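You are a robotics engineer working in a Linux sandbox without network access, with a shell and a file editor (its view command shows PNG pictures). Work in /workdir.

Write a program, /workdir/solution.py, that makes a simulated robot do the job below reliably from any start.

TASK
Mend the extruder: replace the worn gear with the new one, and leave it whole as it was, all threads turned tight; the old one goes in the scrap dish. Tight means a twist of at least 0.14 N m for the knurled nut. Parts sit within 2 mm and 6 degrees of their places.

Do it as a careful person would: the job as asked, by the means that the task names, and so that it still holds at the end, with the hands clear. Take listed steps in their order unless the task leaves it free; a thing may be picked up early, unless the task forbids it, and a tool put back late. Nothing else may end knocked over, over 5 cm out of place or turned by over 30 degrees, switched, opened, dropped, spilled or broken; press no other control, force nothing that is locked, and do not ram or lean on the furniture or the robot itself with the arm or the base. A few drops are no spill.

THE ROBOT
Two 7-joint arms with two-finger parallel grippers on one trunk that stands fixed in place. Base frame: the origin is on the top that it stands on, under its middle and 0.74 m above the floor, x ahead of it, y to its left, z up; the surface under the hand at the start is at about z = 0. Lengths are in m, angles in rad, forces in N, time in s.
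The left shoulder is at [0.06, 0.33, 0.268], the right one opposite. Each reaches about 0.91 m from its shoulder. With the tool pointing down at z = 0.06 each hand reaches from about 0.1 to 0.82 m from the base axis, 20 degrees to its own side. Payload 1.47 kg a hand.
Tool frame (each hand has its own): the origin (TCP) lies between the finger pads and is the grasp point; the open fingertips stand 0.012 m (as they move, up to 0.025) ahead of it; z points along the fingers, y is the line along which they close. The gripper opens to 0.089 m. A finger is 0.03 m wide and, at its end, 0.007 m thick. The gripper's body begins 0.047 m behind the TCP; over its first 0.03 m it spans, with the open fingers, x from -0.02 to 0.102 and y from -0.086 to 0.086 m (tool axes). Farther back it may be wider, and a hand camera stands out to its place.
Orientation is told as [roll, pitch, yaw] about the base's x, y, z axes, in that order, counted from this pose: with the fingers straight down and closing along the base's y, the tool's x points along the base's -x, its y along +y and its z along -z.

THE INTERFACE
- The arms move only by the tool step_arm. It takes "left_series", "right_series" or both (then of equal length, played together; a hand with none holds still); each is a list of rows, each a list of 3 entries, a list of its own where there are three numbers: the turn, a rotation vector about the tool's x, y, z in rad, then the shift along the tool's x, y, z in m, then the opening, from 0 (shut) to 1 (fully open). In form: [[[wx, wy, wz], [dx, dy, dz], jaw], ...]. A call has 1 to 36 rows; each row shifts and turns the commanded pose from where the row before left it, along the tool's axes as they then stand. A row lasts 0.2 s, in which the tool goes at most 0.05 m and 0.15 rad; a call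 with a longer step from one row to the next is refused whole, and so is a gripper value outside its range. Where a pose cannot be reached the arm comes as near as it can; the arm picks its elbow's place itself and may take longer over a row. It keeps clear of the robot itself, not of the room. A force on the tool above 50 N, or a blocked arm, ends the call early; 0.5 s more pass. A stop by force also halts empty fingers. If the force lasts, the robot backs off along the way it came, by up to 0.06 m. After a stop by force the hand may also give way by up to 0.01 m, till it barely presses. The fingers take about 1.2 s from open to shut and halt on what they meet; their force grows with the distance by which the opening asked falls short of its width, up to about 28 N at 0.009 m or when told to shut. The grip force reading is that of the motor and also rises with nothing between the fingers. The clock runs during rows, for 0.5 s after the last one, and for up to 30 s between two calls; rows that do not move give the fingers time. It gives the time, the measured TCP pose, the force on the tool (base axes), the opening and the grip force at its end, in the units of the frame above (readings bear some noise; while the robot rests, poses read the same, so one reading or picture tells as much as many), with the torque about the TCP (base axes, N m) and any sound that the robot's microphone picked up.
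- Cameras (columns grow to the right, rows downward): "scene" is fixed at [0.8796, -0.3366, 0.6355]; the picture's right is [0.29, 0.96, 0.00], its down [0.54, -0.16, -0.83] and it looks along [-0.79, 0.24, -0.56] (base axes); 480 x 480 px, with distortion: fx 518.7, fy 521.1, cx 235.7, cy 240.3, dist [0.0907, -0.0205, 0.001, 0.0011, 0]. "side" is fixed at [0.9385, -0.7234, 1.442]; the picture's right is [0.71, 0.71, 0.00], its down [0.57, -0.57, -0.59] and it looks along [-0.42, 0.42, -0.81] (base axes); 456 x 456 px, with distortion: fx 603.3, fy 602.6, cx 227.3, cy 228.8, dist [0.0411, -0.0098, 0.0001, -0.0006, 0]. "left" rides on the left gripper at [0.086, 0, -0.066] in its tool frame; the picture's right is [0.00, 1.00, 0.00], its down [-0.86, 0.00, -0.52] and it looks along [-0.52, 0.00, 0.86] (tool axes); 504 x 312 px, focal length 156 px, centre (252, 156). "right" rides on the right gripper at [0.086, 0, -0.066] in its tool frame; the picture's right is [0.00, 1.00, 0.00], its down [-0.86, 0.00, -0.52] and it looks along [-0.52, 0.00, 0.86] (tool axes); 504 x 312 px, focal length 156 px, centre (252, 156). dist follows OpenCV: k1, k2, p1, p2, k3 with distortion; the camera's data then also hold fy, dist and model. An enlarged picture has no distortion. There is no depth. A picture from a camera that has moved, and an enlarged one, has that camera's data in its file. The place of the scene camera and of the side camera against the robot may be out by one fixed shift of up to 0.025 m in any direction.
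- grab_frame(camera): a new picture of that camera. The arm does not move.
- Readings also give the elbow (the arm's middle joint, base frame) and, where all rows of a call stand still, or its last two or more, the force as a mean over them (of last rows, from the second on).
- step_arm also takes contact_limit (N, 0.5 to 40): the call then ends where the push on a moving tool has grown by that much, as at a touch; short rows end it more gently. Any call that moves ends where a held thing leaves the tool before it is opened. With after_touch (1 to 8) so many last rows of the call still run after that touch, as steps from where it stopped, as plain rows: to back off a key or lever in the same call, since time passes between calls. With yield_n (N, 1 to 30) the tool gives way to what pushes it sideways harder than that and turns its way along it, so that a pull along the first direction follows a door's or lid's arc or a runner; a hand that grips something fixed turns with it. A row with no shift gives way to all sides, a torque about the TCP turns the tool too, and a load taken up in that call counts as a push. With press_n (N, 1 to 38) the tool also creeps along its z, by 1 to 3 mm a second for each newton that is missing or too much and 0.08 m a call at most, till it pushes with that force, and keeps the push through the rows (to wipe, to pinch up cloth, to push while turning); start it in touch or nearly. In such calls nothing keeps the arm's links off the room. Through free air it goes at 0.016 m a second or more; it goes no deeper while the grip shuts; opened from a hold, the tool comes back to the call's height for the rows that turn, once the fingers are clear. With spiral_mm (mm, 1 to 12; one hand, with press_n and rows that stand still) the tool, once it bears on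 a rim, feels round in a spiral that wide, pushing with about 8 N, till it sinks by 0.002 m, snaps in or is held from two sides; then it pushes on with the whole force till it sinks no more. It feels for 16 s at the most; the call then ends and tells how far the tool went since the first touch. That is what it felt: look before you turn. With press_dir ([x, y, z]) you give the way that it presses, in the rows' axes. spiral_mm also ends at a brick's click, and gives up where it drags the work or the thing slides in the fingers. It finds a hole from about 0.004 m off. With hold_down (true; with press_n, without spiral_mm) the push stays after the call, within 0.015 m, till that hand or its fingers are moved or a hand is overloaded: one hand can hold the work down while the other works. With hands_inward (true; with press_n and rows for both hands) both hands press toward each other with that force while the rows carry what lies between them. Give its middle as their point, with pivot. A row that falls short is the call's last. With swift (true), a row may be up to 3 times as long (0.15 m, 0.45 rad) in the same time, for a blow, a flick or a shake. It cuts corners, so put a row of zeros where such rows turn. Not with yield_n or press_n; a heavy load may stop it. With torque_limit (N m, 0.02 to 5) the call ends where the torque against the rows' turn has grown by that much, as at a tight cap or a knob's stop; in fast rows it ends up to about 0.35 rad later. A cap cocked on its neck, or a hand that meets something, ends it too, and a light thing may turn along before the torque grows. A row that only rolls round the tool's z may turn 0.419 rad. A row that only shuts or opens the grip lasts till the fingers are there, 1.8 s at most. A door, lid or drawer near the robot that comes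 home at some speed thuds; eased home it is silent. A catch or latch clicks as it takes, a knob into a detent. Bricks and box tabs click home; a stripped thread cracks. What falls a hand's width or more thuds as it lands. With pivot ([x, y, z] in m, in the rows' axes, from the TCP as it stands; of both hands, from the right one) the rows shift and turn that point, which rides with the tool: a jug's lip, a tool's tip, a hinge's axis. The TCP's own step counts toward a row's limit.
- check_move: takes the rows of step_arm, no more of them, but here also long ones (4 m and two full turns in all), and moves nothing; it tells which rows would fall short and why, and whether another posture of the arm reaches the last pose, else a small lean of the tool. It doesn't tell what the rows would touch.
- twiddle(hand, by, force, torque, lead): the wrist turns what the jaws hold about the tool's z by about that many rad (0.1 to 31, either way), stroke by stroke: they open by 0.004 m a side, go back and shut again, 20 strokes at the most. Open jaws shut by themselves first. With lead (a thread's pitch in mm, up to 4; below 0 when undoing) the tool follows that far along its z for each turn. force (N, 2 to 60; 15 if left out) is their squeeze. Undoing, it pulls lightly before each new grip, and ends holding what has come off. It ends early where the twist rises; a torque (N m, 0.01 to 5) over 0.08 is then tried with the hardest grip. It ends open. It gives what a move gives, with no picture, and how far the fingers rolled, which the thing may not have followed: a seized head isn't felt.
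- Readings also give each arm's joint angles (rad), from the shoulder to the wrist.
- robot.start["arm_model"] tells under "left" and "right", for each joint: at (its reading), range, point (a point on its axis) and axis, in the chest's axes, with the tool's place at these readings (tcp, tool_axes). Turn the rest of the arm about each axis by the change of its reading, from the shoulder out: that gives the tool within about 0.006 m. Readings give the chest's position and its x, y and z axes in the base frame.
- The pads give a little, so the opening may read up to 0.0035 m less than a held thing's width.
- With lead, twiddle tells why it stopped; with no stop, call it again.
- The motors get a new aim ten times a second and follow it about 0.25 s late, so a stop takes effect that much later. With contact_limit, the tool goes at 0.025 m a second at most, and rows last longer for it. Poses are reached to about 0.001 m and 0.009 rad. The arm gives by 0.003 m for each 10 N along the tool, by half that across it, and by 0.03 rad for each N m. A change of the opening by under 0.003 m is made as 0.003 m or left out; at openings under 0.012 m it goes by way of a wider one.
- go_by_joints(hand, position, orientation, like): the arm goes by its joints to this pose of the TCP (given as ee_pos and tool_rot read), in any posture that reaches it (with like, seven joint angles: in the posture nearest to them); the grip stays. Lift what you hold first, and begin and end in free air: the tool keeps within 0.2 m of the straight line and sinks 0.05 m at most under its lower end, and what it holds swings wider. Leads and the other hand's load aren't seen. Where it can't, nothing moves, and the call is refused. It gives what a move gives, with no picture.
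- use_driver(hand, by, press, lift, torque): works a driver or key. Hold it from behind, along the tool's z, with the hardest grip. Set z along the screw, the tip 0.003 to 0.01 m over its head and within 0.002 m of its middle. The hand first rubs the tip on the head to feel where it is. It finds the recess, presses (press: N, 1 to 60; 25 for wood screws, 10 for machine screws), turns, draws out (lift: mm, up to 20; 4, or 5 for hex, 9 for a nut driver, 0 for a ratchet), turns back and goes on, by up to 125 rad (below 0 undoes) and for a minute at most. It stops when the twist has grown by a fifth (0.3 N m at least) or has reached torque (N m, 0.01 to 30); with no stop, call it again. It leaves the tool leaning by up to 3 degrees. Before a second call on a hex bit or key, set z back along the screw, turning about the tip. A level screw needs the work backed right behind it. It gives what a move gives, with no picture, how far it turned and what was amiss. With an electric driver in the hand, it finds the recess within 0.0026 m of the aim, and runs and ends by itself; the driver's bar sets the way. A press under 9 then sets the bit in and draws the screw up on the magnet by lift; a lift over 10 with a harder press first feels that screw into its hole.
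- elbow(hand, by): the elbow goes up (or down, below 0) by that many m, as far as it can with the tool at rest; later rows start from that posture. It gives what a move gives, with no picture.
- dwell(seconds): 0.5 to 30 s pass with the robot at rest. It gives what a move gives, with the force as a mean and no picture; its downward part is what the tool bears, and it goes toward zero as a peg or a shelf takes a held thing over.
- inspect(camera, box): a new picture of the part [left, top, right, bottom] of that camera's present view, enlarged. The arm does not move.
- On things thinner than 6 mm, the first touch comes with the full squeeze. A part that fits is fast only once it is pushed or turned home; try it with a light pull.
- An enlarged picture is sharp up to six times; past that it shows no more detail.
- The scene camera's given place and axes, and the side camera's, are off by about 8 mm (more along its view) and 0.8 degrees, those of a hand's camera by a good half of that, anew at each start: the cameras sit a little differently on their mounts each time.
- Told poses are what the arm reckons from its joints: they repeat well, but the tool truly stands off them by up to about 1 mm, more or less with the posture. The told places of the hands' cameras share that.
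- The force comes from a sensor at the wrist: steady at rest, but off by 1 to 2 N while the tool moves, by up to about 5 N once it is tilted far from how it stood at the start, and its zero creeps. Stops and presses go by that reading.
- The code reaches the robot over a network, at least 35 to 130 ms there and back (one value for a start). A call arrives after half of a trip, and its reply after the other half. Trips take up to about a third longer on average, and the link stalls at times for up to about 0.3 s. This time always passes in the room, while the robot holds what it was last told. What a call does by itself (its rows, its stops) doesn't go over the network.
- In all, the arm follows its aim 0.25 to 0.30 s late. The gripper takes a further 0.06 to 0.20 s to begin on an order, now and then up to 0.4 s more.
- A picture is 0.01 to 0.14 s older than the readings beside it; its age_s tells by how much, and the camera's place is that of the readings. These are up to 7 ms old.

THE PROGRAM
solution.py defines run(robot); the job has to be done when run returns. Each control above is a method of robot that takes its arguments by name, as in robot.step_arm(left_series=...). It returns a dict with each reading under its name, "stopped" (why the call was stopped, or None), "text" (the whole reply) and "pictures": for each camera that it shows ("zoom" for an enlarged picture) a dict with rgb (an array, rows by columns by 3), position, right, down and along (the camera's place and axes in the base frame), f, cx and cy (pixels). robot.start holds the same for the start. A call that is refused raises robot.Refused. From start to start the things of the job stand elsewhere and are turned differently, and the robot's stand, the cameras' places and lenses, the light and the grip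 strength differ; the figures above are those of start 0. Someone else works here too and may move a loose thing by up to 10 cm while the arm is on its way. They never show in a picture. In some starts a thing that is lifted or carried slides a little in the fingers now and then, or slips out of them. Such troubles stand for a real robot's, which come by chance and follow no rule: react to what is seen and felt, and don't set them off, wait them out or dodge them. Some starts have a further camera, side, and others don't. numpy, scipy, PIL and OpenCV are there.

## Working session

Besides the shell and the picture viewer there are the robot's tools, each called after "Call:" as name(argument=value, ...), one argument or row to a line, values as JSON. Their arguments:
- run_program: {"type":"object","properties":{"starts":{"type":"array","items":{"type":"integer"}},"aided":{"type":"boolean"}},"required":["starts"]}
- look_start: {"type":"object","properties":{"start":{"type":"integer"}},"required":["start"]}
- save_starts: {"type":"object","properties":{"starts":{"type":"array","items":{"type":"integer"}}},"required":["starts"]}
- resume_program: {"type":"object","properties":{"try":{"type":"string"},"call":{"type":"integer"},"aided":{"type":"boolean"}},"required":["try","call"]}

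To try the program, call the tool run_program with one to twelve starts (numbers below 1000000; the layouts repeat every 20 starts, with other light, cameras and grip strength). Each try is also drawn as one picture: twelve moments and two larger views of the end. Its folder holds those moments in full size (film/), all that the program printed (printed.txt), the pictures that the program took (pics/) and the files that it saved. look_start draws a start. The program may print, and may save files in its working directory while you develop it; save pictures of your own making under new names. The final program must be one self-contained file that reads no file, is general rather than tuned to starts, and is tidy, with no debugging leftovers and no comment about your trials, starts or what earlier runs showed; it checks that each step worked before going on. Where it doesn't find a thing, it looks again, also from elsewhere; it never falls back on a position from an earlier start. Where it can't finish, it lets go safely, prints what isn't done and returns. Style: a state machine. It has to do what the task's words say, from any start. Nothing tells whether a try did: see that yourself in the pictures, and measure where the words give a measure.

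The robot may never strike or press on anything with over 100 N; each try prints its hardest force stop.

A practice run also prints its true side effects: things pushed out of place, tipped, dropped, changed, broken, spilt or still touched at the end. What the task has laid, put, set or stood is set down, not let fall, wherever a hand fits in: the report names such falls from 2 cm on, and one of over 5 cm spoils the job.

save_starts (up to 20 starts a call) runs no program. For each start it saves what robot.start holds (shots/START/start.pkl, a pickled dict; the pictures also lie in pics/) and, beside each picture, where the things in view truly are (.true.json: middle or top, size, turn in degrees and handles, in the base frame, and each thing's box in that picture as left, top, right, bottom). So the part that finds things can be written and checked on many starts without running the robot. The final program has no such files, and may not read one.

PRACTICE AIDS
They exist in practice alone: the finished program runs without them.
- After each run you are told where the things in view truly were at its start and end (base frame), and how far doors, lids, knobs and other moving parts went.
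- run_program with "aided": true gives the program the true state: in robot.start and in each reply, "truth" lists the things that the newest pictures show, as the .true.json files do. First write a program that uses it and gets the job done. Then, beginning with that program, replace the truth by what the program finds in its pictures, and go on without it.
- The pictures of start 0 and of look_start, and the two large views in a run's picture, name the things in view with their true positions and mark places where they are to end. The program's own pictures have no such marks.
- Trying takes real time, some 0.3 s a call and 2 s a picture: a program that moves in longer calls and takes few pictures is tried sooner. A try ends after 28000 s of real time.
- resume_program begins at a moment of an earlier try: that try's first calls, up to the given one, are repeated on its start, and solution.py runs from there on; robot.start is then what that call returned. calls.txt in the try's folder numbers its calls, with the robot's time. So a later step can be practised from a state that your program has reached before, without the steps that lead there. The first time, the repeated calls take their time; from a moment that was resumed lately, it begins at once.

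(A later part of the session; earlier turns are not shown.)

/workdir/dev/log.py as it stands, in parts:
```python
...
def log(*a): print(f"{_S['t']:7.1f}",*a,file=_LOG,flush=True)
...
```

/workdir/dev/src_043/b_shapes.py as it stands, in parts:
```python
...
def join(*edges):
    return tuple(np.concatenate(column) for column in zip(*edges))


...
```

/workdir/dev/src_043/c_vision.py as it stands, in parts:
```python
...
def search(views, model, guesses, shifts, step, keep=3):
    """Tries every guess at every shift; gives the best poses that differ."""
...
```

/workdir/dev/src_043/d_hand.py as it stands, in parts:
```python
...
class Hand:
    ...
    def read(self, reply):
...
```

```bash
cd /workdir && cat src/g_job.py
```

```text
# ---------------------------------------------------------------- the job

PITCH = 0.8 * MM
THREAD_HELD = 4.1 * MM
TWIST = 0.21
TRIES = 8


class State(Enum):
    """Each state is named by what it has to get done."""
    SURVEY = 'finding the extruder'
    CALIBRATE = 'measuring the extruder'
    UNDO_NUT = 'undoing the nuts'
    PARK_NUT = 'laying the nuts aside'
    PARK_COVER = 'taking the cover off'
    SCRAP_GEAR = 'putting the worn gear in the scrap dish'
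    FIT_GEAR = 'fitting the new gear'
    FIT_COVER = 'putting the cover back'
    START_NUT = 'putting the nuts back'
    TIGHTEN_NUT = 'tightening the nuts'
    INSPECT = 'the last check'
    DONE = 'nothing'


def sits(thing, seat, within):
    off = place(thing.pose) - seat
    return length(flat(off)) < within and abs(off[2]) < 2.5 * MM and tilt(thing.pose) < 0.06


class Job:
    def __init__(self, robot):
        self.robot = robot
        self.hands = [Hand(robot, side) for side in ('left', 'right')]
        self.bench = self.hand = None
        self.stud = 0
        self.gauged = self.mended = False
        self.cover_turn = 0.0

    @property
    def nut(self):
        return self.bench.nuts[self.stud]

    def seat(self, point):
        return apply(self.bench.frame.pose, point)

    def nut_seat(self, stud):
        return self.seat(X * STUD_X * (2 * stud - 1) + UP * NUT_HEIGHT)

    # ---- getting ready

    def sight(self, views, colour, z, size):
        fit = best(patch(view, colour, z, size) for view in views)
        return fit.pose if fit.quality > 0.5 else None

    def survey(self):
        """Finds the things roughly, picks the hand that reaches them best and clears the other away."""
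        views = [View(self.robot.grab_frame(camera=name)['pictures'][name]) for name in self.robot.start['pictures']]
        for hand, yaw in ((None, 0), (self.hands[0], 1.5), (self.hands[1], -1.5)):
            if hand is not None:
                hand.travel(pointing_down((0.38, 0.22 * hand.sign, 0.3), yaw + np.pi))
                views.append(hand.look())
            cover = self.sight(views, 'red', FRAME.height, 2 * COVER_HALF)
            dish = self.sight(views, 'green', DISH_RIM, (DISH_SIZE, DISH_SIZE))
            board = self.sight(views, 'blue', 6 * MM, (0.19, 0.11))
            if cover is not None and dish is not None:
                break
        else:
            raise Trouble('the cover or the scrap dish is not to be seen')
        board = dish if board is None else board

        def margin(hand):
            distances = [length(flat(place(T) - hand.shoulder)) for T in (cover, dish, board)]
            return min(min(distances) - 0.22, 0.72 - max(distances))
        idle, self.hand = sorted(self.hands, key=margin)
        aside = np.array([0.38, 0.55 * idle.sign, 0.3])
        idle.travel(pointing_down(aside, idle.yaw_for(aside, idle.wrist)))
        self.bench = Bench(self.hand, cover, board, dish)
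        return State.CALIBRATE

    def calibrate(self):
        """Looks at the cover from all round; that fixes both its pose and the camera's."""
        bench, hand = self.bench, self.hand
        guess = bench.frame.pose = bench.find_colour('red', FRAME.height, 2 * COVER_HALF, place(bench.frame.pose))
        at = flat(place(guess)) + UP * (CLEAR + 5 * MM)
        views, fits = [], []
        for wrist, pitch, higher in ((-2.3, 0, 0), (-1.5, 0.35, 0), (-1.1, 0, 0.04), (0, 0, 0), (0, -0.35, 0),
                                     (1.1, 0, 0), (1.5, 0.35, 0), (1.6, -0.3, 0), (2.3, 0, 0)):
            bench.go(pointing_down(at + UP * higher, hand.yaw_for(at, wrist), pitch))
            view = bench.look_at(COVER, guess, 0.012)
            fit = detect(view, COVER, [guess], 0.02, 0.012)
            if fit.quality > SEEN:
                views.append(view)
                fits.append(fit)
        if len(views) < 7:
            raise Trouble('the cover is not where it was first seen')
        mount, cover, misfit = calibrate(views, fits)
        if misfit > 2.5:
            raise Trouble('the pictures of the cover do not agree')
        hand.mount, bench.table = mount, cover[2, 3] - FRAME.height
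        bench.frame.pose = bench.cover.pose = pose(place(cover), heading(cover))
        for stud, nut in enumerate(bench.nuts):
            nut.pose = pose(self.nut_seat(stud))
        bench.map_table()
        return State.UNDO_NUT

    def take_cover_pose(self, T):
        """The cover on its posts tells where the extruder is; the nuts on it go along."""
        bench, before = self.bench, self.bench.frame.pose
        bench.cover.pose = pose(flat(place(T)) + UP * before[2, 3], heading(T))
        bench.frame.pose = bench.cover.pose @ pose(yaw=-self.cover_turn)
        for nut in bench.nuts:
            if nut is not bench.held and length(place(nut.pose) - place(before)) < 0.045:
                nut.pose = bench.frame.pose @ inverse(before) @ nut.pose

    def find_closed(self):
        """Measures the extruder by its cover."""
        bench, before = self.bench, self.bench.cover.pose
        bench.hover(place(before), CLEAR)
        if not bench.see(bench.cover):
            found = bench.find_colour('red', before[2, 3], 2 * COVER_HALF, place(before))
            self.take_cover_pose(pose(place(found), heading(before) + wrap(heading(found) - heading(before), np.pi)))
            bench.hover(place(found), CLEAR)
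            if not bench.see(bench.cover):
                raise Trouble('the cover cannot be seen clearly')
        self.take_cover_pose(bench.cover.pose)

    # ---- turning a nut

    def nut_height(self):
        """How far the nut stands over its seat, or None if it is not upright on its stud."""
        off = place(self.nut.pose) - self.nut_seat(self.stud)
        return off[2] if length(flat(off)) < 3 * MM and tilt(self.nut.pose) < 0.1 else None

    def sight_nut(self):
        """Looks from above whether the nut is on its stud."""
        self.find_closed()
        self.bench.hover(self.nut_seat(self.stud), CLEAR)
        return self.bench.see(self.nut) and self.nut_height() is not None

    def surround_nut(self):
        self.bench.surround(self.nut, pointing_down(place(self.nut.pose) + UP * NUT.above, heading(self.hand.tool)))

    def regrip(self, wrist):
        """Lets go of the nut, swings the wrist and takes the nut again; gives its height over its seat."""
        bench, hand, nut = self.bench, self.hand, self.nut
        hand.grip(NUT.width + 9 * MM)
        hand.spin(hand.free_turn(wrist))
        if not bench.see(nut, 6 * MM) or tilt(nut.pose) > 0.1:
            raise Trouble('the nut is not to be seen upright on its stud')
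        hand.move(pointing_down(place(nut.pose) + UP * NUT.above, heading(hand.tool)))
        bench.close_on(nut)
        return nut.pose[2, 3] - self.nut_seat(self.stud)[2]

    def undo_nut(self):
        bench, hand, nut = self.bench, self.hand, self.nut
        if not self.sight_nut():
            bench.find(nut)
            if self.nut_height() is None:
                return State.START_NUT if self.mended else State.PARK_NUT
        self.surround_nut()
        if not self.gauged:
            bench.frame.pose = bench.cover.pose = raised(bench.frame.pose, nut.pose[2, 3] - self.nut_seat(0)[2])
            self.gauged = True
        for _ in range(20):
            height = self.regrip(-WRIST_LIMIT)
            stroke, left = hand.free_turn(WRIST_LIMIT), (THREAD_HELD - height) / PITCH * TURN
            if left > 0:
                hand.spin(min(stroke, left), PITCH, 0.14 if height < 0.4 * MM else 0.41)
            if left < stroke + 1.5:
                break
        else:
            raise Trouble('the nut does not rise on its stud')
        self.regrip(-1.2)
        if 'come off' not in hand.twiddle(by=-14, lead=-PITCH / MM):
            raise Trouble('the nut has not come off yet')
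        bench.close_on(nut)
        nut.pose = pose(place(hand.tool) - UP * NUT.above)
        bench.lift(nut)
        return State.START_NUT if self.mended else State.PARK_NUT

    def park_nut(self):
        self.bench.park(self.nut)
        self.stud = 1 - self.stud
        return State.UNDO_NUT if self.stud else State.PARK_COVER

    def find_stud(self):
        """Measures the stud that is due from two sides, past the nut in the hand; gives the nut's seat."""
        bench, hand = self.bench, self.hand
        views, over = [], flat(self.nut_seat(self.stud)) + UP * CLEAR
        for first in (True, False):
            yaw = hand.yaw_for(over, 0.4) if first else heading(hand.tool) + hand.free_turn(WRIST_LIMIT - 0.2)
            bench.go(pointing_down(over, yaw) @ pose(-0.015 * X))
            views.append(hand.look(around(bench.frame.pose, COVER_HALF + 5 * MM, 0, NUT_HEIGHT)))
        cover = best(pin_down(view, COVER, bench.cover.pose, 6 * MM, play=STANDING) for view in views)
        if cover.quality < SEEN - 0.1:
            self.find_closed()
            raise Trouble('the extruder has been moved')
        self.take_cover_pose(cover.pose)
        guess = pose(self.nut_seat(self.stud) - UP * NUT_HEIGHT)
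        fit = best(refine(views, stud_edges, pose(shift) @ guess, STANDING * (1, 1, 0, 0, 0, 0))
                   for shift in grid((X, 0.6 * MM, 0.6 * MM), (Y, 0.6 * MM, 0.6 * MM)))
        agrees = fit.quality > 0.4 and length(place(fit.pose) - place(guess)) < 1.5 * MM
        return place(fit.pose if agrees else guess) + UP * NUT_HEIGHT

    def takes_thread(self):
        """Turns the nut with a light push, and tries it with a light pull."""
        bench, hand = self.bench, self.hand
        bench.measure_grip()
        axis, start = pose(place(hand.tool @ bench.grip)), raised(hand.tool, -MM)
        turns = np.linspace(0, hand.free_turn(-WRIST_LIMIT), 36)
        hand.follow([hand.tool] + [axis @ pose(UP * PITCH * a / TURN, a) @ inverse(axis) @ start for a in turns])
        if not hand.rise(4 * MM, 0.5 * MM, contact_limit=3):
            return True
        hand.rise(6 * MM, 2 * MM)
        hand.spin(-turns[-1])
        return False

    def start_nut(self):
        bench, hand, nut = self.bench, self.hand, self.nut
        if bench.held is not nut:
            bench.find(nut)
            if self.nut_height() is not None:
                return State.TIGHTEN_NUT
        bench.pick(nut)
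        seat = self.find_stud()
        self.check_grip(0.1, 3 * MM)
        bench.thread_on(seat, heading(hand.tool), 5.4 * MM, self.takes_thread)
        bench.release(9 * MM)
        return State.TIGHTEN_NUT

    def tighten_nut(self):
        bench, hand, nut = self.bench, self.hand, self.nut
        if length(place(hand.tool) - place(nut.pose)) > 0.025:
            if not self.sight_nut():
                return State.START_NUT
            self.surround_nut()
        for _ in range(20):
            height = self.regrip(WRIST_LIMIT)
            if not hand.spin(hand.free_turn(-WRIST_LIMIT), PITCH, 0.41 if height > MM else 0.2, torque_limit=0.1):
                break
        if self.regrip(1.2) > SEATED:
            bench.recover()
            return State.UNDO_NUT
        for _ in range(4):
            if 'torque asked for' in hand.twiddle(by=0.5, lead=PITCH / MM, force=30, torque=TWIST):
                break
            self.regrip(1.2)
        else:
            raise Trouble('the nut is down, but the twist has not risen enough')
        hand.grip(NUT.opening)
        hand.rise(0.03, 0.01)
        self.stud = 1 - self.stud
        return State.START_NUT if self.stud else State.INSPECT

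    # ---- the cover and the gears

    def check_grip(self, lean, offset):
        """Sets the held thing down, to take it anew, if it has slid too far in the fingers."""
        bench, thing = self.bench, self.bench.held
        seen = bench.measure_grip()
        slid = length(place(bench.grip) - UP * thing.kind.above)
        if not seen or tilt(FLIP @ bench.grip) > lean or slid > offset:
            bench.park(thing)
            raise Trouble(f'the {thing.name} did not lie well in the fingers')

    def park_cover(self):
        bench = self.bench
        bench.park(bench.cover)
        return State.SCRAP_GEAR

    def open_up(self):
        """Finds which way round the opened extruder stands, and the worn gear in it."""
        bench = self.bench
        bench.go(pointing_down(flat(place(bench.frame.pose)) + UP * CLEAR, bench.along_frame()) @ pose(-0.06 * X))
        view = bench.look_at(FRAME, bench.frame.pose, 0.01)
        fit = best(pin_down(view, FRAME, bench.frame.pose @ pose(yaw=turn), 6 * MM, play=STANDING)
                   for turn in (0, np.pi))
        before = bench.frame.pose
        if fit.quality > bench.frame.seen:
            bench.frame.pose = fit.pose
        else:
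            bench.hunt(bench.frame, place(before))
        self.cover_turn = np.pi * (abs(wrap(heading(before) - heading(bench.frame.pose))) > np.pi / 2)
        bench.old_gear.pose = pose(self.seat(GEAR_SEAT))

    def find_dish(self):
        bench = self.bench
        bench.dish = bench.find_colour('green', bench.table + DISH_RIM, (DISH_SIZE, DISH_SIZE), place(bench.dish))

    def is_scrapped(self):
        """Whether the worn gear's tan covers enough of the inside of the dish."""
        self.find_dish()
        inside = apply(self.bench.dish, grid((X, 0.03, 2 * MM), (Y, 0.03, 2 * MM)))
        view = self.hand.look(inside)
        r, g, b = sample(view.rgb, view.project(inside)[None])[0].T
        return np.mean((r > g) & (r > 1.4 * b)) > 0.15

    def scrap_gear(self):
        """Sets the gear down with the fingers across the dish's corners, where they have room to open."""
        bench, gear = self.bench, self.bench.old_gear
        if gear.pose is None:
            self.open_up()
        elif bench.held is None and self.is_scrapped():
            return State.INSPECT if self.mended else State.FIT_GEAR
        bench.pick(gear)
        self.find_dish()
        self.check_grip(0.2, 6 * MM)
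        floor = flat(place(bench.dish)) + UP * (bench.table + 7 * MM)
        bench.set_down(floor, heading(bench.dish) + (np.arange(4) + 0.5) * TURN / 4, spare=5 * MM)
        return State.SCRAP_GEAR

    def fit_gear(self):
        bench, hand, gear = self.bench, self.hand, self.bench.new_gear
        bench.pick(gear)
        bench.find_frame()
        self.check_grip(0.2, 4 * MM)
        seat = self.seat(GEAR_SEAT)
        bench.thread_on(seat, bench.along_frame(), 14.5 * MM)
        bench.push_home(seat, wiggle=0.05)
        bench.release()
        hand.rise(0.04, 0.01)
        bench.find_frame()
        if not bench.see(gear) or not sits(gear, self.seat(GEAR_SEAT), 2 * MM):
            raise Trouble('the new gear does not sit on its pin')
        return State.FIT_COVER

    def fit_cover(self):
        bench, hand, cover = self.bench, self.hand, self.bench.cover
        bench.pick(cover)
        bench.find_frame()
        self.check_grip(0.2, 5 * MM)
        seat = place(bench.frame.pose)
        yaw = heading(bench.frame.pose) + self.cover_turn + heading(hand.tool) - heading(hand.tool @ bench.grip)
        if abs(hand.wrist_for(seat, yaw)) > WRIST_LIMIT:
            yaw, self.cover_turn = yaw + np.pi, np.pi - self.cover_turn
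        bench.thread_on(seat, yaw, 13.3 * MM)
        bench.push_home(seat)
        bench.release()
        hand.rise(0.04, 0.01)
        if not bench.see(cover) or not sits(cover, seat, 4 * MM):
            raise Trouble('the cover does not sit on its posts')
        self.take_cover_pose(cover.pose)
        self.mended = True
        return State.START_NUT

    def inspect(self):
        """Sees that both nuts are down and that the worn gear is still in the dish."""
        for self.stud in (0, 1):
            if not self.sight_nut() or self.nut_height() > 2 * MM:
                return State.TIGHTEN_NUT
        return State.DONE if self.is_scrapped() else State.SCRAP_GEAR

    # ---- the state machine

    def attempt(self, action):
        """Runs an action; gives what it gives, or None after trouble."""
        try:
            return action()
        except (Trouble, self.robot.Refused) as trouble:
            print(f'{action.__name__}: {trouble}')

    def let_go(self):
        if self.bench.held is not None:
            self.bench.park(self.bench.held)

    def withdraw(self):
        self.bench.hover(place(self.hand.tool), 0.25, self.hand.wrist)

    def run(self, state=State.SURVEY):
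        tries = Counter()
        try:
            while state is not State.DONE and tries[state, self.stud] < TRIES:
                tries[state, self.stud] += 1
                following = self.attempt(getattr(self, state.name.lower()))
                if following is None and self.bench is not None:
                    self.attempt(self.bench.recover)
                state = following or state
        except Lost as lost:
            print(lost)
        if self.bench is not None:
            self.attempt(self.let_go)
            self.attempt(self.withdraw)
        if state is State.DONE:
            print('The extruder is mended.')
        else:
            print('Not done:', ', '.join(step.value for step in list(State)[list(State).index(state):-1]))


def run(robot):
    Job(robot).run()
```

```bash
cd /workdir && cat dev/log.py; cat dev/lg; ls runs/043_start38; cat runs/043_start38/printed.txt | head -50; dev/lg 043_start38 150 320 200
```

```text
# ======================= development logging (not part of the final program)
import pickle, time, functools, traceback, os
np.set_printoptions(precision=4,suppress=True,linewidth=200)
_LOG=open('log.txt','w'); _S={'t':0,'n':0,'ex':1,'job':None,'fmax':0}
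os.makedirs('v',exist_ok=True)
def ps(T): return f"{np.round(place(T)*1000,2)} yaw {np.degrees(heading(T)):.1f} tilt {np.round(np.degrees(T[:2,2]),1)}"
def log(*a): print(f"{_S['t']:7.1f}",*a,file=_LOG,flush=True)
def _wrap(cls,name,after=None,before=None):
    f=getattr(cls,name) if isinstance(cls,type) else cls[name]
    @functools.wraps(f)
    def g(*a,**k):
        if before: before(*a,**k)
        r=f(*a,**k)
        if after: after(r,*a,**k)
        return r
    if isinstance(cls,type): setattr(cls,name,g)
    else: cls[name]=g
def _read(r,h,reply):
    _S['t']=reply['clock']; e=reply[h.side+'_elbow']; _S['ex']=min(_S['ex'],e[0]); h.q=np.array(reply[h.side+'_joint angles']); h.text=reply['text']
    extra=[l for l in reply['text'].split('\n') if l and not l.startswith(('left','right','chest','clock','stopped'))]
    log('     .',h.side[0],np.round(place(h.tool)*1000,1),f'y{heading(h.tool):.2f} wr{h.wrist:.2f} q3 {h.q[2]:.2f} ex{e[0]:.2f} F',h.force,'Tz',h.torque[2],'w',h.width,(h.stopped or '').split('; the commanded')[0].replace('the force on the tool changed by as much as was asked','FORCE')[:130],str(extra)[:200] if extra else '')
_wrap(Hand,'read',_read)
def _look(v,h,*a):
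    _S['n']+=1; v.n=_S['n']; _S['v']=v
    cv2.imwrite(f"v/{v.n:04d}.png",v.rgb[:,:,::-1].astype(np.uint8))
    pickle.dump(dict(f=v.f,cx=v.centre[0]+.5,cy=v.centre[1]+.5,position=place(v.told),right=v.told[:3,0],down=v.told[:3,1],along=v.told[:3,2],mount=h.mount),open(f"v/{v.n:04d}.pkl",'wb'))
_wrap(Hand,'look',_look)
def _kn(k): return 'NUT' if k is NUT else 'GEAR' if k is GEAR else 'COVER' if k is COVER else 'FRAME'
_wrap(Bench,'accept',lambda r,b,t,v,f: log('   accept',t.name,f'v{v.n}',r,f'q{f.quality:.2f}',ps(f.pose)))
_wrap(Bench,'measure_grip',lambda r,b: log('   grip',b.held.name,f"v{_S['n']}",r,f"q{_S['q']:.2f}",ps(FLIP@b.grip),'| at',np.round(place(b.hand.tool@b.grip)*1000,2)))
def _pd(r,v,k,*a,**kw): _S['q']=r.quality
_wrap(globals(),'pin_down',_pd)
_wrap(globals(),'detect',lambda r,v,k,*a,**kw: log('   detect',_kn(k),f'v{v.n}',f'q{r.quality:.2f}',ps(r.pose)))
_wrap(globals(),'calibrate',lambda r,V,F: log('   calibrated',np.round(place(r[0])*1000,2),turn_of(r[0]),ps(r[1]),f'misfit {r[2]:.2f}'))
_wrap(globals(),'patch',lambda r,v,c,*a: log('   patch',c,f"v{getattr(v,'n',0)}",f'q{r.quality:.2f}',ps(r.pose) if r.pose is not None else ''))
_wrap(Bench,'free_spot',lambda r,b,t: log('   spot',t.name,r))
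_wrap(Bench,'map_table',lambda r,b: cv2.imwrite(f"room{_S['n']}.png",np.clip(b.room[1]*2500+60*(b.room[1]>0),0,255).astype(np.uint8)))
_wrap(Bench,'aim',None,lambda b,at,yaw: log('  AIM',np.round(at*1000,2)))
_wrap(Bench,'thread_on',lambda r,b,seat,*a,**k: log('  caught at',round(b.height_over(seat)*1000,2)),lambda b,seat,*a,**k: log('  THREAD_ON',np.round(seat*1000,2)))
_wrap(Bench,'push_home',lambda r,b,seat,*a,**k: log('  home at',round(b.height_over(seat)*1000,2)))
_wrap(Bench,'hunt',None,lambda b,t,near: log('  HUNT',t.name,near))
_wrap(Hand,'free_turn',lambda r,h,w: abs(r-(w-h.wrist))>.01 and log('   LIMITED',w,r))
_wrap(Hand,'unwind',lambda r,h: r and log('   UNWOUND',h.joints))
_wrap(Job,'takes_thread',lambda r,j: log('   takes',r),lambda j: log('   touch at',round(j.bench.height_over(j.nut_seat(j.stud))*1000,2)))
_wrap(Job,'find_stud',lambda r,j: log('   stud',np.round(r*1000,2),'by cover',np.round(j.nut_seat(j.stud)*1000,2)))
def _scr(r,j):
    v=_S['v']; inside=apply(j.bench.dish,grid((X,0.03,2*MM),(Y,0.03,2*MM))); r_,g,b=sample(v.rgb,v.project(inside)[None])[0].T
    log('   scrapped',r,f'v{v.n}',round(np.mean((r_>g)&(r_>1.4*b)),3))
_wrap(Job,'is_scrapped',_scr)
def _before(j,action):
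    log('STATE',action.__name__,j.stud,'min elbow x',_S['ex'])
    hs=j.hands; rb=j.robot
    try:
        j.robot=None
        for h in hs: h.robot=None
        pickle.dump((j,action.__name__),open(f"state_{_S['t']:07.1f}_{action.__name__}.pkl",'wb'))
    finally:
        j.robot=rb
        for h in hs: h.robot=rb
_attempt=Job.attempt
def _attempt2(j,action):
    log('STATE',action.__name__,j.stud,'min elbow x',_S['ex'])
    @functools.wraps(action)
    def a():
        try: return action()
        except Exception as e: log('TROUBLE',action.__name__,repr(e)); raise
    return _attempt(j,a)
Job.attempt=_attempt2
#!/bin/sh
# lg run t0 t1
awk -v a=$2 -v b=$3 '$1>=a && $1<=b' /workdir/runs/$1/log.txt | sed 's/  */ /g' | cut -c1-${4:-150}
calls.txt
film
film.png
log.txt
pics
printed.txt
room16.png
solution.py
v
The extruder is mended.
 152.9 . l [394.3 -69.4 145.7] y-2.90 wr1.10 q3 -0.15 ex0.13 F [-0.1 -0.1 -0.1] Tz -0.01 w 0.0221 
 156.9 . l [396.4 -68.7 60.4] y-2.90 wr1.08 q3 -0.14 ex0.15 F [ 0. 0.2 -0.2] Tz -0.01 w 0.0221 
 156.9 grip nut v30 True q0.87 [ 1.03 0.55 -14.58] yaw 88.1 tilt [-1.2 0.3] | at [395.83 -69.54 45.84]
 160.3 . l [396.2 -68.6 25.8] y-2.90 wr1.07 q3 -0.12 ex0.16 F [0.2 0. 0.9] Tz 0.01 w 0.0221 stopped in row 14 (left hand): FORCE 
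 161.5 . l [396.2 -68.5 25.7] y-2.90 wr1.07 q3 -0.12 ex0.16 F [0.2 0.4 0.2] Tz 0.0 w 0.0336 
 163.1 . l [396.2 -68.8 66.3] y-2.90 wr1.08 q3 -0.13 ex0.15 F [0.1 0. 0. ] Tz -0.01 w 0.0336 
 163.1 accept nut v31 True q0.95 [395.4 -69.91 11.2 ] yaw -78.2 tilt [ 0.9 -0.2]
 163.1 STATE undo_nut 1 min elbow x 0.0309
 164.4 . l [395.7 -67.7 144.7] y-2.90 wr1.10 q3 -0.13 ex0.13 F [-0.1 0.2 0.2] Tz 0.0 w 0.0336 
 167.2 . l [ 350. -214.8 145.1] y2.06 wr0.05 q3 0.14 ex0.17 F [0.4 0.1 0. ] Tz 0.0 w 0.0336 
 167.2 accept cover v32 True q0.86 [ 346.81 -212.14 82.23] yaw 83.2 tilt [-1. -0.9]
 168.3 . l [ 351.2 -174. 145.2] y2.10 wr0.04 q3 0.13 ex0.16 F [0. 0.4 0.1] Tz 0.0 w 0.0336 
 168.3 accept nut v33 True q0.93 [ 350.51 -174.98 95.45] yaw 8.6 tilt [ 0.5 -0.8]
 169.2 . l [ 351.3 -174.4 145.4] y2.10 wr0.05 q3 0.13 ex0.16 F [0.1 0.1 0.1] Tz 0.0 w 0.0336 
 170.0 . l [ 349.9 -175. 145.3] y2.10 wr0.06 q3 0.13 ex0.16 F [ 0. 0.2 -0.2] Tz -0.01 w 0.0336 
 171.0 . l [ 351.6 -174.9 135.3] y2.10 wr0.05 q3 0.13 ex0.16 F [0. 0.1 0.1] Tz 0.01 w 0.0336 
 172.7 . l [ 349.6 -174.7 109.5] y2.09 wr0.05 q3 0.13 ex0.16 F [-0.3 0.3 0.1] Tz 0.0 w 0.0336 
 172.7 accept nut v34 True q0.94 [ 350.46 -175.35 95.13] yaw 8.0 tilt [ 0.2 -0.9]
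 173.6 . l [ 351.3 -175.4 110.5] y2.10 wr0.06 q3 0.13 ex0.16 F [0.1 0.2 0. ] Tz 0.01 w 0.0336 
 174.9 . l [ 351.4 -175.3 110.4] y2.10 wr0.06 q3 0.13 ex0.16 F [0. 0.6 0. ] Tz 0.0 w 0.0307 
 177.1 . l [ 350.5 -175.2 110.1] y-0.41 wr-2.28 q3 0.56 ex0.21 F [-0.2 0.3 0. ] Tz -0.01 w 0.0307 
 177.1 accept nut v35 True q0.95 [ 349.88 -173.14 95.5 ] yaw 8.3 tilt [-0.3 0.6]
 178.0 . l [ 350.7 -172.8 111.5] y-0.41 wr-2.28 q3 0.56 ex0.21 F [ 0. 0.2 -0.1] Tz -0.01 w 0.0307 
 179.2 . l [ 350.4 -173.3 111.5] y-0.41 wr-2.28 q3 0.56 ex0.21 F [-0.6 -1.9 -0.1] Tz 0.02 w 0.0218 
 186.6 . l [ 351.2 -172.9 112. ] y-1.96 wr2.12 q3 -0.28 ex0.13 F [ 1.5 -1.6 2.6] Tz -0.02 w 0.0211 
 187.6 . l [ 350.5 -172.5 111.1] y-1.96 wr2.12 q3 -0.28 ex0.13 F [ 0. 0.1 -0.1] Tz -0.01 w 0.0304 
 190.7 . l [ 350.9 -172.4 110.9] y-0.26 wr-2.14 q3 0.54 ex0.20 F [-0.1 0.3 -0.1] Tz 0.0 w 0.0304 
 190.7 accept nut v36 True q0.90 [ 349.28 -173.37 96.15] yaw 8.2 tilt [-0.2 0.5]
 191.6 . l [ 349.4 -173.5 111.6] y-0.25 wr-2.13 q3 0.54 ex0.20 F [ 0.3 0.2 -0.2] Tz -0.01 w 0.0304 
 192.8 . l [ 349.3 -173.2 110.8] y-0.25 wr-2.13 q3 0.53 ex0.20 F [0.2 0.9 0.1] Tz 0.0 w 0.0218 
 195.8 . l [ 350.6 -171.3 111.2] y-1.95 wr2.15 q3 -0.25 ex0.13 F [0.9 3.1 1. ] Tz -0.03 w 0.0218 
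 197.0 . l [ 350. -173.2 111.3] y-1.96 wr2.14 q3 -0.25 ex0.13 F [0. 0.2 0. ] Tz 0.01 w 0.0307 
 200.2 . l [ 349.1 -172.9 111.3] y-0.27 wr-2.15 q3 0.53 ex0.20 F [-0.3 0.2 -0.1] Tz 0.01 w 0.0307 
 200.2 accept nut v37 True q0.92 [ 347.88 -171.86 95.97] yaw 16.3 tilt [-0.3 0.5]
 201.1 . l [ 348.9 -171.4 111.2] y-0.26 wr-2.15 q3 0.53 ex0.20 F [ 0.1 0. -0.1] Tz 0.01 w 0.0307 
 202.5 . l [ 348.4 -172.1 111.3] y-0.26 wr-2.15 q3 0.53 ex0.20 F [-0.3 -2.5 -0.2] Tz -0.02 w 0.0221 
 205.7 . l [ 350.2 -169.1 111.8] y-1.94 wr2.15 q3 -0.25 ex0.13 F [-1.4 6.8 4.6] Tz -0.01 w 0.0221 
 207.3 . l [ 350.2 -169.1 111.8] y-1.94 wr2.15 q3 -0.25 ex0.13 F [-0.2 0.1 -0.1] Tz 0.0 w 0.0307 
 210.4 . l [ 349.2 -171.2 111.3] y-0.28 wr-2.15 q3 0.56 ex0.21 F [ 0.1 0. -0.1] Tz 0.0 w 0.0307 
 210.4 accept nut v38 True q0.95 [ 347.38 -170.7 97.5 ] yaw 25.1 tilt [-0.2 0.6]
 211.3 . l [ 347.8 -170.3 112.3] y-0.27 wr-2.14 q3 0.56 ex0.20 F [-0.2 0.2 -0.1] Tz 0.0 w 0.0307 
 212.7 . l [ 347.8 -170.1 112.1] y-0.27 wr-2.14 q3 0.56 ex0.20 F [ 0. 0.9 -0.1] Tz 0.0 w 0.0221 
 215.7 . l [ 348.5 -167.6 112.7] y-1.96 wr2.15 q3 -0.23 ex0.13 F [-0.5 6.9 3.1] Tz -0.03 w 0.0221 
 217.1 . l [ 348.4 -167.5 112.6] y-1.95 wr2.15 q3 -0.23 ex0.13 F [ 0.1 0.2 -0.2] Tz 0.0 w 0.0307 
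 220.2 . l [ 348.2 -170.1 112.3] y-0.29 wr-2.15 q3 0.58 ex0.21 F [-0.2 0.2 -0.3] Tz -0.01 w 0.0307 
 220.2 accept nut v39 True q0.96 [ 346.28 -168.35 97.96] yaw 33.4 tilt [-0.3 0.7]
 221.1 . l [ 346.5 -168.1 113.2] y-0.29 wr-2.15 q3 0.58 ex0.21 F [-0.2 0. 0. ] Tz -0.01 w 0.0307 
 222.5 . l [ 346.3 -168.3 112.5] y-0.29 wr-2.15 q3 0.59 ex0.21 F [ 0.1 -0.4 0.1] Tz 0.0 w 0.0218 
 225.5 . l [ 347.2 -165.4 113.1] y-1.96 wr2.15 q3 -0.21 ex0.13 F [-1. 5.7 2.1] Tz -0.03 w 0.0218 
 226.9 . l [ 347.1 -165.2 113. ] y-1.95 wr2.16 q3 -0.21 ex0.13 F [-0.1 0.3 0. ] Tz 0.0 w 0.0304 
 230.0 . l [ 345.4 -168.3 113.2] y-0.30 wr-2.15 q3 0.60 ex0.21 F [-0.1 0. -0.3] Tz 0.0 w 0.0304 
 230.0 accept nut v40 True q0.95 [ 345.5 -166.13 98.46] yaw 41.2 tilt [-0. 0.6]
 230.9 . l [ 346.5 -165.8 112.9] y-0.29 wr-2.15 q3 0.59 ex0.21 F [ 0. 0.2 -0.2] Tz -0.01 w 0.0304 
 232.3 . l [ 345.9 -166.5 112.7] y-0.29 wr-2.15 q3 0.59 ex0.21 F [-0.3 -2.4 -0.2] Tz 0.0 w 0.0211 
 235.3 . l [ 346.7 -166.1 113.1] y-1.97 wr2.15 q3 -0.19 ex0.13 F [-0.4 -0.4 0.3] Tz -0.01 w 0.0211 
 236.5 . l [ 346.7 -166.1 113.1] y-1.97 wr2.15 q3 -0.19 ex0.13 F [0. 0.3 0. ] Tz 0.0 w 0.0314 
 239.5 . l [ 347.5 -165.6 113.2] y-0.29 wr-2.15 q3 0.60 ex0.21 F [-0.1 0.2 -0.5] Tz 0.01 w 0.0314 
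 239.5 accept nut v41 True q0.94 [ 344.74 -166.1 98.91] yaw 49.9 tilt [0. 0.5]
 240.4 . l [ 344.6 -165.9 113.9] y-0.29 wr-2.15 q3 0.61 ex0.21 F [ 0. 0.2 -0.2] Tz 0.0 w 0.0314 
 241.8 . l [ 344.7 -165.8 113.8] y-0.29 wr-2.15 q3 0.61 ex0.21 F [0.1 0.6 0.1] Tz -0.01 w 0.0218 
 244.9 . l [ 345.1 -163.3 114.7] y-1.97 wr2.15 q3 -0.18 ex0.13 F [-1.5 7.6 4.2] Tz -0.03 w 0.0218 
 246.5 . l [ 344.9 -163.2 114.5] y-1.97 wr2.16 q3 -0.18 ex0.13 F [-0.2 0.1 -0.2] Tz -0.01 w 0.0307 
 248.9 . l [ 344.8 -166.3 114.3] y0.94 wr-0.99 q3 0.41 ex0.19 F [-0.6 0.5 0. ] Tz -0.01 w 0.0307 
 248.9 accept nut v42 True q0.88 [ 342.77 -165.35 99.47] yaw 59.3 tilt [-0.4 -0.6]
 250.0 . l [ 342.9 -163.9 114. ] y0.95 wr-0.99 q3 0.42 ex0.19 F [-0.1 0. -0.2] Tz 0.0 w 0.0307 
 251.2 . l [ 343.3 -164.4 114. ] y0.95 wr-0.99 q3 0.42 ex0.19 F [ 1.7 -1.8 0.2] Tz 0.01 w 0.0218 
 273.7 . l [ 344.1 -163.3 119. ] y-1.32 wr2.80 q3 -0.18 ex0.13 F [ 0. 0.3 -0.4] Tz -0.01 w 0.0218 it has come off its thread and is still held ['fingers rolled: -7.156', 'strokes: 3']
 274.4 . l [ 344.1 -163.3 119. ] y-1.32 wr2.80 q3 -0.18 ex0.13 F [ 0. 0.1 -0.4] Tz -0.01 w 0.0218 
 276.4 . l [ 344. -163.2 139.5] y-1.32 wr2.81 q3 -0.19 ex0.13 F [ 0. -0.1 -0.5] Tz -0.01 w 0.0218 
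 276.4 grip nut v43 True q0.88 [ -1.27 0.6 -14.29] yaw 78.6 tilt [-0.4 0.5] | at [ 344.01 -162.29 125.37]
 276.4 STATE park_nut 1 min elbow x 0.0309
 276.4 spot nut [ 0.27 -0.115 -0.0016]
 277.3 . l [ 343.9 -163.1 145.3] y-1.32 wr2.81 q3 -0.19 ex0.13 F [-0.3 0.3 -0.5] Tz 0.01 w 0.0218 
 285.1 . l [ 271.5 -116.1 145.3] y-0.02 wr-1.94 q3 0.53 ex0.13 F [-0.2 0. -0.4] Tz 0.01 w 0.0218 
 289.1 . l [ 271.3 -115.3 60.5] y-0.02 wr-1.87 q3 0.42 ex0.16 F [-0.4 0.2 -0.6] Tz 0.01 w 0.0218 
 289.1 grip nut v44 True q0.86 [ -0.69 0.57 -14.89] yaw 78.6 tilt [-0.4 0.4] | at [ 270.13 -115.26 45.71]
 292.6 . l [ 271.9 -115.5 25.9] y-0.02 wr-1.83 q3 0.39 ex0.17 F [-0.1 0.5 0.7] Tz 0.01 w 0.0218 stopped in row 14 (left hand): FORCE 
 293.8 . l [ 271.9 -115.5 25.8] y-0.02 wr-1.83 q3 0.39 ex0.17 F [ 0. 0. -0.1] Tz 0.0 w 0.0336 
 295.1 . l [ 271.6 -115.1 66.6] y-0.02 wr-1.87 q3 0.44 ex0.16 F [-0.1 0.1 -0.1] Tz 0.01 w 0.0336 
 295.1 accept nut v45 True q0.95 [ 270.99 -115.85 11.1 ] yaw 77.5 tilt [-0.7 0.1]
 295.1 STATE park_cover 0 min elbow x 0.0309
 296.3 . l [ 271. -115.4 143.9] y-0.02 wr-1.94 q3 0.49 ex0.13 F [ 0.2 -0.2 -0.7] Tz -0.01 w 0.0336 
 299.1 . l [ 347.4 -212.6 145.1] y1.45 wr-0.52 q3 0.24 ex0.18 F [-0.1 0.1 0. ] Tz 0.0 w 0.0336 
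 299.1 detect COVER v46 q0.42 [ 349.22 -203.03 84.1 ] yaw 81.3 tilt [-3.2 -0.5]
 299.1 accept cover v46 False q0.42 [ 349.22 -203.03 84.1 ] yaw 81.3 tilt [-3.2 -0.5]
 299.1 HUNT cover [ 0.3468 -0.2121 0.0825]
 301.0 . l [ 347. -211.9 201. ] y2.06 wr0.05 q3 0.15 ex0.16 F [ 0.1 0.1 -0.1] Tz 0.0 w 0.0336 
 301.0 detect COVER v48 q0.87 [ 347.17 -200.69 82.03] yaw 94.2 tilt [-0. -0.9]
 301.0 accept cover v48 True q0.87 [ 347.17 -200.69 82.03] yaw 94.2 tilt [-0. -0.9]
 308.3 . l [ 347.2 -200.1 145.6] y1.65 wr-0.35 q3 0.18 ex0.17 F [-0.4 -0.1 0.1] Tz -0.01 w 0.0336 
 308.3 accept cover v49 True q0.85 [ 345.84 -201.89 82.95] yaw 94.3 tilt [ 0. -0.6]
 309.8 . l [ 347.2 -199.6 144.2] y1.65 wr-0.36 q3 0.18 ex0.17 F [-0.2 0. -0.1] Tz 0.0 w 0.0595 
 310.6 . l [ 346.3 -201.8 145. ] y1.65 wr-0.35 q3 0.18 ex0.17 F [-0.1 0.1 -0.1] Tz 0.0 w 0.0595 
 312.0 . l [ 345.2 -202.4 125.7] y1.65 wr-0.35 q3 0.18 ex0.17 F [-0.2 0. 0. ] Tz 0.02 w 0.0595 
 313.8 . l [ 345.9 -201.8 99.9] y1.65 wr-0.35 q3 0.18 ex0.18 F [ 0.1 0. -0.1] Tz 0.0 w 0.0595 
 313.8 accept cover v50 True q0.88 [ 346.59 -202.17 81.92] yaw 94.1 tilt [-0.1 -1. ]
 314.7 . l [ 346.9 -201.9 98.3] y1.65 wr-0.34 q3 0.18 ex0.18 F [-0.1 -0.1 0.1] Tz 0.01 w 0.0595 
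 316.6 . l [ 347. -202. 98.6] y1.65 wr-0.34 q3 0.18 ex0.18 F [-0.2 0.1 0.1] Tz 0.0 w 0.0461 
 318.6 . l [ 346.6 -201.4 119.1] y1.65 wr-0.35 q3 0.18 ex0.17 F [-0.1 0.1 -1.4] Tz 0.0 w 0.0461 
 318.6 grip cover v51 True q0.89 [ 0.59 0.47 -16.73] yaw -0.5 tilt [-0.9 -0.3] | at [ 345.91 -201.6 101.96]
 318.6 spot cover [ 0.39 0.085 -0.0016]
 319.6 . l [ 346.7 -201.9 145.2] y1.65 wr-0.35 q3 0.19 ex0.17 F [-0.1 0. -0.8] Tz -0.01 w 0.0461 
```

```bash
cd /workdir && cat > dev/drift.py <<'E'
import re,sys,glob,numpy as np
for run in sorted(sum((glob.glob('runs/'+a) for a in sys.argv[1:]),[])):
    try: L=open(run+'/log.txt').read().split('\n')
    except: continue
    st=None; segs=[]; first=last=None
    for l in L:
        m=re.search(r'STATE (\w+) (\d)',l)
        if m: st=m.group(1); segs.append([st,[]])
        m=re.search(r'calibrated.*\[\s*([-\d.]+)\s+([-\d.]+)\s+([-\d.]+)\s*\] yaw ([-\d.]+)',l)
        if m: first=np.array(list(map(float,m.groups())))
        m=re.search(r'accept cover v\d+ True q[\d.]+ \[\s*([-\d.]+)\s+([-\d.]+)\s+([-\d.]+)\s*\] yaw ([-\d.]+)',l)
        if m and float(m.group(3))>70: last=np.array(list(map(float,m.groups())))
        m=re.search(r'accept nut v\d+ True q[\d.]+ \[\s*([-\d.]+)\s+([-\d.]+)\s+([-\d.]+)\s*\]',l)
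        if m and st in('undo_nut','tighten_nut') and float(m.group(3))>80: segs[-1][1].append(np.array(list(map(float,m.groups()))))
    if first is None or last is None: continue
    d=last-first
    print(run[5:], f'reach {min(np.hypot(first[0]-60,first[1]-s) for s in (330,-330)):.0f}', f'end {np.hypot(*d[:2]):5.1f} mm {(d[3]+90)%180-90:6.1f} deg |',' '.join(f'{s[:1]}{len(p)}:{np.hypot(*(p[-1]-p[0])[:2]):.1f}' for s,p in segs if len(p)>2))
E
python3 dev/drift.py '02*' '03*' '04*'
```

```text
022_start1 reach 267 end  10.9 mm   -0.3 deg | u10:0.7 u9:0.5 t9:1.8 t9:4.6
022_start2 reach 248 end   6.1 mm   -5.4 deg | u9:0.8 u10:2.1 t8:1.2 t8:6.4
022_start4 reach 431 end   2.2 mm    0.8 deg | u11:1.1 u10:0.4 t8:1.5 t8:1.1
022_start5 reach 255 end   0.9 mm    0.2 deg | 
022_start6 reach 350 end   1.0 mm    0.0 deg | u9:1.1 u10:1.4
022_start7 reach 441 end   1.0 mm   -1.4 deg | u10:0.8 u10:1.7 t8:2.0 t8:2.0
022_start8 reach 334 end   0.4 mm   -0.2 deg | u9:0.6 u10:1.8 t8:1.9 t8:2.2
022_start9 reach 351 end   2.3 mm    0.4 deg | u10:1.4 u10:1.0 t10:0.6 t9:0.8
025_start1 reach 267 end   1.6 mm   -2.6 deg | u11:0.9 u10:0.2 t8:3.1 t8:0.7
025_start10 reach 405 end   0.9 mm   -1.8 deg | u9:1.0 u10:1.3 t8:1.3 t9:1.3
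025_start11 reach 342 end   3.5 mm   -0.1 deg | u10:0.8 u10:0.4 t8:1.9 t8:5.8
025_start4 reach 431 end   1.1 mm    0.2 deg | u10:0.9 u11:1.7 t8:0.4
025_start5 reach 255 end   6.0 mm    0.8 deg | u10:2.9 u10:1.8 t8:4.0 t9:4.5
025_start6 reach 350 end   1.3 mm   -0.4 deg | u9:0.5 u9:1.5 t8:1.2 t8:0.7
027_start12 reach 419 end   2.7 mm    2.5 deg | u9:3.7 u10:1.0 t8:0.6 t8:0.3
027_start13 reach 272 end   1.6 mm   -2.3 deg | u12:0.6 u10:1.3 t8:2.2 t8:1.1
027_start14 reach 282 end   3.1 mm   -2.7 deg | u12:0.8 u10:1.3 t8:4.5 t8:1.6
027_start15 reach 400 end   0.4 mm   -0.5 deg | u10:0.4 u10:1.3 t8:1.0 t9:0.6
027_start16 reach 259 end   4.4 mm   -3.9 deg | u11:0.8 u10:0.7 t8:6.5 t8:0.8
027_start17 reach 255 end   0.3 mm    0.7 deg | u11:0.5 u10:1.1
027_start18 reach 312 end   2.9 mm    1.6 deg | u10:1.6 u10:0.6 t8:3.0 t8:1.1
027_start19 reach 334 end   2.1 mm    2.6 deg | u10:0.4 u9:0.5 t8:0.7 t8:1.3
028_start20 reach 275 end   2.3 mm   -0.5 deg | u10:0.4 u10:1.5 t8:1.5 t8:1.6
028_start22 reach 248 end   3.3 mm   -6.2 deg | u11:1.1 u10:0.2 t8:3.3 t8:3.5
028_start23 reach 355 end   5.6 mm   -2.6 deg | u10:2.3 u11:0.7 t9:4.0 t8:0.6
028_start24 reach 433 end   3.4 mm    0.6 deg | u10:1.1 u10:2.3 t8:1.1 t8:1.1
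028_start26 reach 349 end   1.5 mm    0.6 deg | u10:0.4 u10:0.3 t8:1.4 t9:1.4
028_start27 reach 441 end   1.2 mm    0.0 deg | u9:0.4 u10:0.6 t8:0.3 t9:0.5
028_start28 reach 335 end   1.2 mm   -1.6 deg | u10:0.4 u10:0.8 t9:1.0 t8:1.9
028_start29 reach 351 end   0.1 mm   -0.1 deg | u9:1.8
028_start30 reach 404 end   1.8 mm    2.2 deg | u9:0.4 u9:3.4 t9:0.8 t8:0.6
028_start37 reach 255 end   1.9 mm    1.6 deg | u10:0.4 u10:1.7 t8:1.0 t8:1.3
043_start21 reach 267 end   3.2 mm    1.3 deg | u10:1.5 u10:3.7 t8:2.0 t8:1.2
043_start25 reach 256 end   3.2 mm    3.6 deg | u10:1.4 u10:2.2 t8:0.3 t8:1.7
043_start31 reach 341 end   1.8 mm   -1.0 deg | u10:1.5 u10:1.8 t8:1.6 t8:2.7
043_start32 reach 418 end   3.0 mm    1.6 deg | u9:0.6 u9:4.5 t9:0.4 t8:1.3
043_start33 reach 272 end   1.0 mm   -1.4 deg | u11:0.3 u10:0.0 t8:1.7 t8:0.5
043_start34 reach 283 end   2.0 mm   -1.8 deg | u11:0.5 u10:0.5 t8:1.6 t8:0.3
043_start35 reach 400 end   1.3 mm    0.4 deg | u10:1.0 u11:1.9 t8:0.4 t8:0.5
043_start36 reach 260 end   1.2 mm   -3.2 deg | u10:0.4 u9:0.6 t8:3.7 t8:0.7
043_start38 reach 311 end  20.2 mm    4.6 deg | u11:4.9 u10:12.4 t8:5.8 t8:11.4
043_start39 reach 334 end   2.7 mm    0.8 deg | u10:0.1 u10:1.2 t8:1.4 t8:3.0
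043_start44 reach 432 end   1.9 mm   -1.9 deg | u10:1.4 u9:0.6 t8:0.4 t8:0.1
043_start49 reach 351 end   2.9 mm    1.5 deg | u9:0.3 u10:1.3 t8:1.4 t8:0.6
```

```bash
cd /workdir && for r in 043_start33 027_start13; do echo $r; grep -E "patch green|scrapped|STATE|TROUBLE" runs/$r/log.txt | sed 's/  */ /g' | cut -c1-110; done; cat > dev/dishdrift.py <<'E'
import re,sys,glob,numpy as np
for run in sorted(sum((glob.glob('runs/'+a) for a in sys.argv[1:]),[])):
    try: L=open(run+'/log.txt').read().split('\n')
    except: continue
    P=[]
    for l in L:
        m=re.search(r'^\s*([\d.]+)\s+patch green v([1-9]\d*) q([\d.]+) \[\s*([-\d.]+)\s+([-\d.]+)\s+([-\d.]+)\s*\] yaw ([-\d.]+)',l)
        if m and float(m.group(3))>.8 and int(m.group(2))>20: P.append(np.array(list(map(float,m.groups()))))
    if len(P)>2: print(run[5:],f'{np.hypot(*(P[-1]-P[1])[3:5]):.1f}mm/{(P[-1][6]-P[1][6]+45)%90-45:.0f}',end='; ')
E
python3 dev/dishdrift.py '02*' '043*'
```

```text
043_start33
 0.0 STATE survey 0 min elbow x -0.0049
 0.0 patch green v0 q0.68 [334.66 59.68 25. ] yaw 85.2 tilt [0. 0.]
 0.0 patch green v0 q0.69 [313.9 60.54 25. ] yaw 86.5 tilt [0. 0.]
 0.0 patch green v0 q0.94 [310.56 40.87 25. ] yaw 174.1 tilt [0. 0.]
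 0.0 patch green v0 q0.82 [333.72 52.93 25. ] yaw 175.0 tilt [0. 0.]
 3.5 STATE calibrate 0 min elbow x -0.0399
 42.2 STATE undo_nut 0 min elbow x -0.0399
 151.6 STATE park_nut 0 min elbow x -0.0399
 154.2 TROUBLE park_nut Trouble('stopped in row 11 (left hand): the held thing left the tool; the commanded po
 154.2 STATE recover 0 min elbow x -0.0399
 157.4 STATE park_nut 0 min elbow x -0.0399
 190.3 STATE undo_nut 1 min elbow x -0.0399
 293.8 STATE park_nut 1 min elbow x -0.0399
 308.0 STATE park_cover 0 min elbow x -0.0399
 333.7 STATE scrap_gear 0 min elbow x -0.0399
 352.2 patch green v61 q0.93 [314.78 41.1 24.09] yaw 173.9 tilt [0. 0.]
 352.2 patch green v62 q0.94 [314.74 41.4 24.09] yaw 174.0 tilt [0. 0.]
 371.6 STATE scrap_gear 0 min elbow x -0.0399
 375.2 patch green v65 q0.94 [313.17 39.02 24.09] yaw 172.2 tilt [0. 0.]
 375.2 patch green v66 q0.95 [313.14 38.91 24.09] yaw 172.5 tilt [0. 0.]
 375.2 scrapped True v67 0.242
 375.2 STATE fit_gear 0 min elbow x -0.0399
 420.8 STATE fit_cover 0 min elbow x -0.0399
 452.7 STATE start_nut 0 min elbow x -0.0399
 491.6 STATE tighten_nut 0 min elbow x -0.0399
 594.9 STATE start_nut 1 min elbow x -0.0399
 631.6 STATE tighten_nut 1 min elbow x -0.0399
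 726.8 STATE inspect 0 min elbow x -0.0399
 734.4 patch green v129 q0.95 [291.43 37.79 24.09] yaw 160.1 tilt [0. 0.]
 734.4 patch green v130 q0.95 [291.37 37.95 24.09] yaw 160.3 tilt [0. 0.]
 734.4 scrapped True v131 0.231
 734.4 STATE let_go 1 min elbow x -0.0399
 734.4 STATE withdraw 1 min elbow x -0.0399
027_start13
 0.0 STATE survey 0 min elbow x 0.02
 0.0 patch green v0 q0.71 [346.09 44.45 25. ] yaw 175.9 tilt [0. 0.]
 0.0 patch green v0 q0.77 [326.76 25.85 25. ] yaw 86.3 tilt [0. 0.]
 0.0 patch green v0 q0.94 [313.54 41.15 25. ] yaw 174.7 tilt [0. 0.]
 0.0 patch green v0 q0.70 [320.95 53.98 25. ] yaw 176.4 tilt [0. 0.]
 3.0 STATE calibrate 0 min elbow x 0.02
 42.0 STATE undo_nut 0 min elbow x 0.02
 164.0 STATE park_nut 0 min elbow x 0.02
 179.4 STATE undo_nut 1 min elbow x 0.02
 282.7 STATE park_nut 1 min elbow x 0.02
 297.3 STATE park_cover 0 min elbow x 0.02
 324.0 STATE scrap_gear 0 min elbow x 0.02
 342.1 patch green v56 q0.92 [314.63 41.51 23.76] yaw 175.0 tilt [0. 0.]
 342.1 patch green v57 q0.93 [314.17 41.45 23.76] yaw 174.0 tilt [0. 0.]
 357.6 patch green v60 q0.94 [305.27 37.91 23.76] yaw 169.2 tilt [0. 0.]
 357.6 patch green v61 q0.93 [305.28 38.42 23.76] yaw 168.8 tilt [0. 0.]
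 357.6 STATE fit_gear 0 min elbow x -0.0189
 390.7 STATE fit_cover 0 min elbow x -0.0271
 420.7 STATE start_nut 0 min elbow x -0.0271
 462.1 STATE tighten_nut 0 min elbow x -0.0271
 560.7 STATE start_nut 1 min elbow x -0.0271
 599.4 STATE tighten_nut 1 min elbow x -0.0271
 693.1 STATE inspect 0 min elbow x -0.0271
 700.2 patch green v120 q0.94 [290.23 37.55 23.76] yaw 159.1 tilt [0. 0.]
 700.2 patch green v121 q0.94 [290.13 37.66 23.76] yaw 159.4 tilt [0. 0.]
 710.0 STATE let_go 1 min elbow x -0.0271
 710.0 STATE withdraw 1 min elbow x -0.0271
022_start1 0.2mm/0; 022_start2 1.1mm/0; 022_start4 0.3mm/0; 022_start7 0.2mm/-0; 022_start8 0.3mm/0; 022_start9 0.6mm/0; 025_start1 0.2mm/0; 025_start10 20.2mm/-12; 025_start11 1.0mm/0; 025_start4 0.1mm/0; 025_start5 0.9mm/-0; 025_start6 1.6mm/0; 027_start12 1.5mm/0; 027_start13 24.3mm/-15; 027_start14 0.4mm/-0; 027_start15 0.3mm/0; 027_start16 0.4mm/-0; 027_start18 1.8mm/0; 027_start19 0.2mm/-0; 028_start20 0.1mm/-0; 028_start22 0.2mm/-0; 028_start23 0.6mm/0; 028_start24 0.5mm/0; 028_start26 0.6mm/0; 028_start27 0.4mm/-0; 028_start28 0.1mm/0; 028_start30 12.3mm/-10; 028_start37 0.4mm/-0; 043_start21 0.5mm/-0; 043_start25 0.1mm/-0; 043_start31 0.1mm/-0; 043_start32 0.1mm/-0; 043_start33 23.6mm/-14; 043_start34 0.2mm/0; 043_start35 0.3mm/-0; 043_start36 0.4mm/0; 043_start38 0.8mm/0; 043_start39 0.3mm/-0; 043_start44 0.4mm/0; 043_start49 0.1mm/0; 
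```

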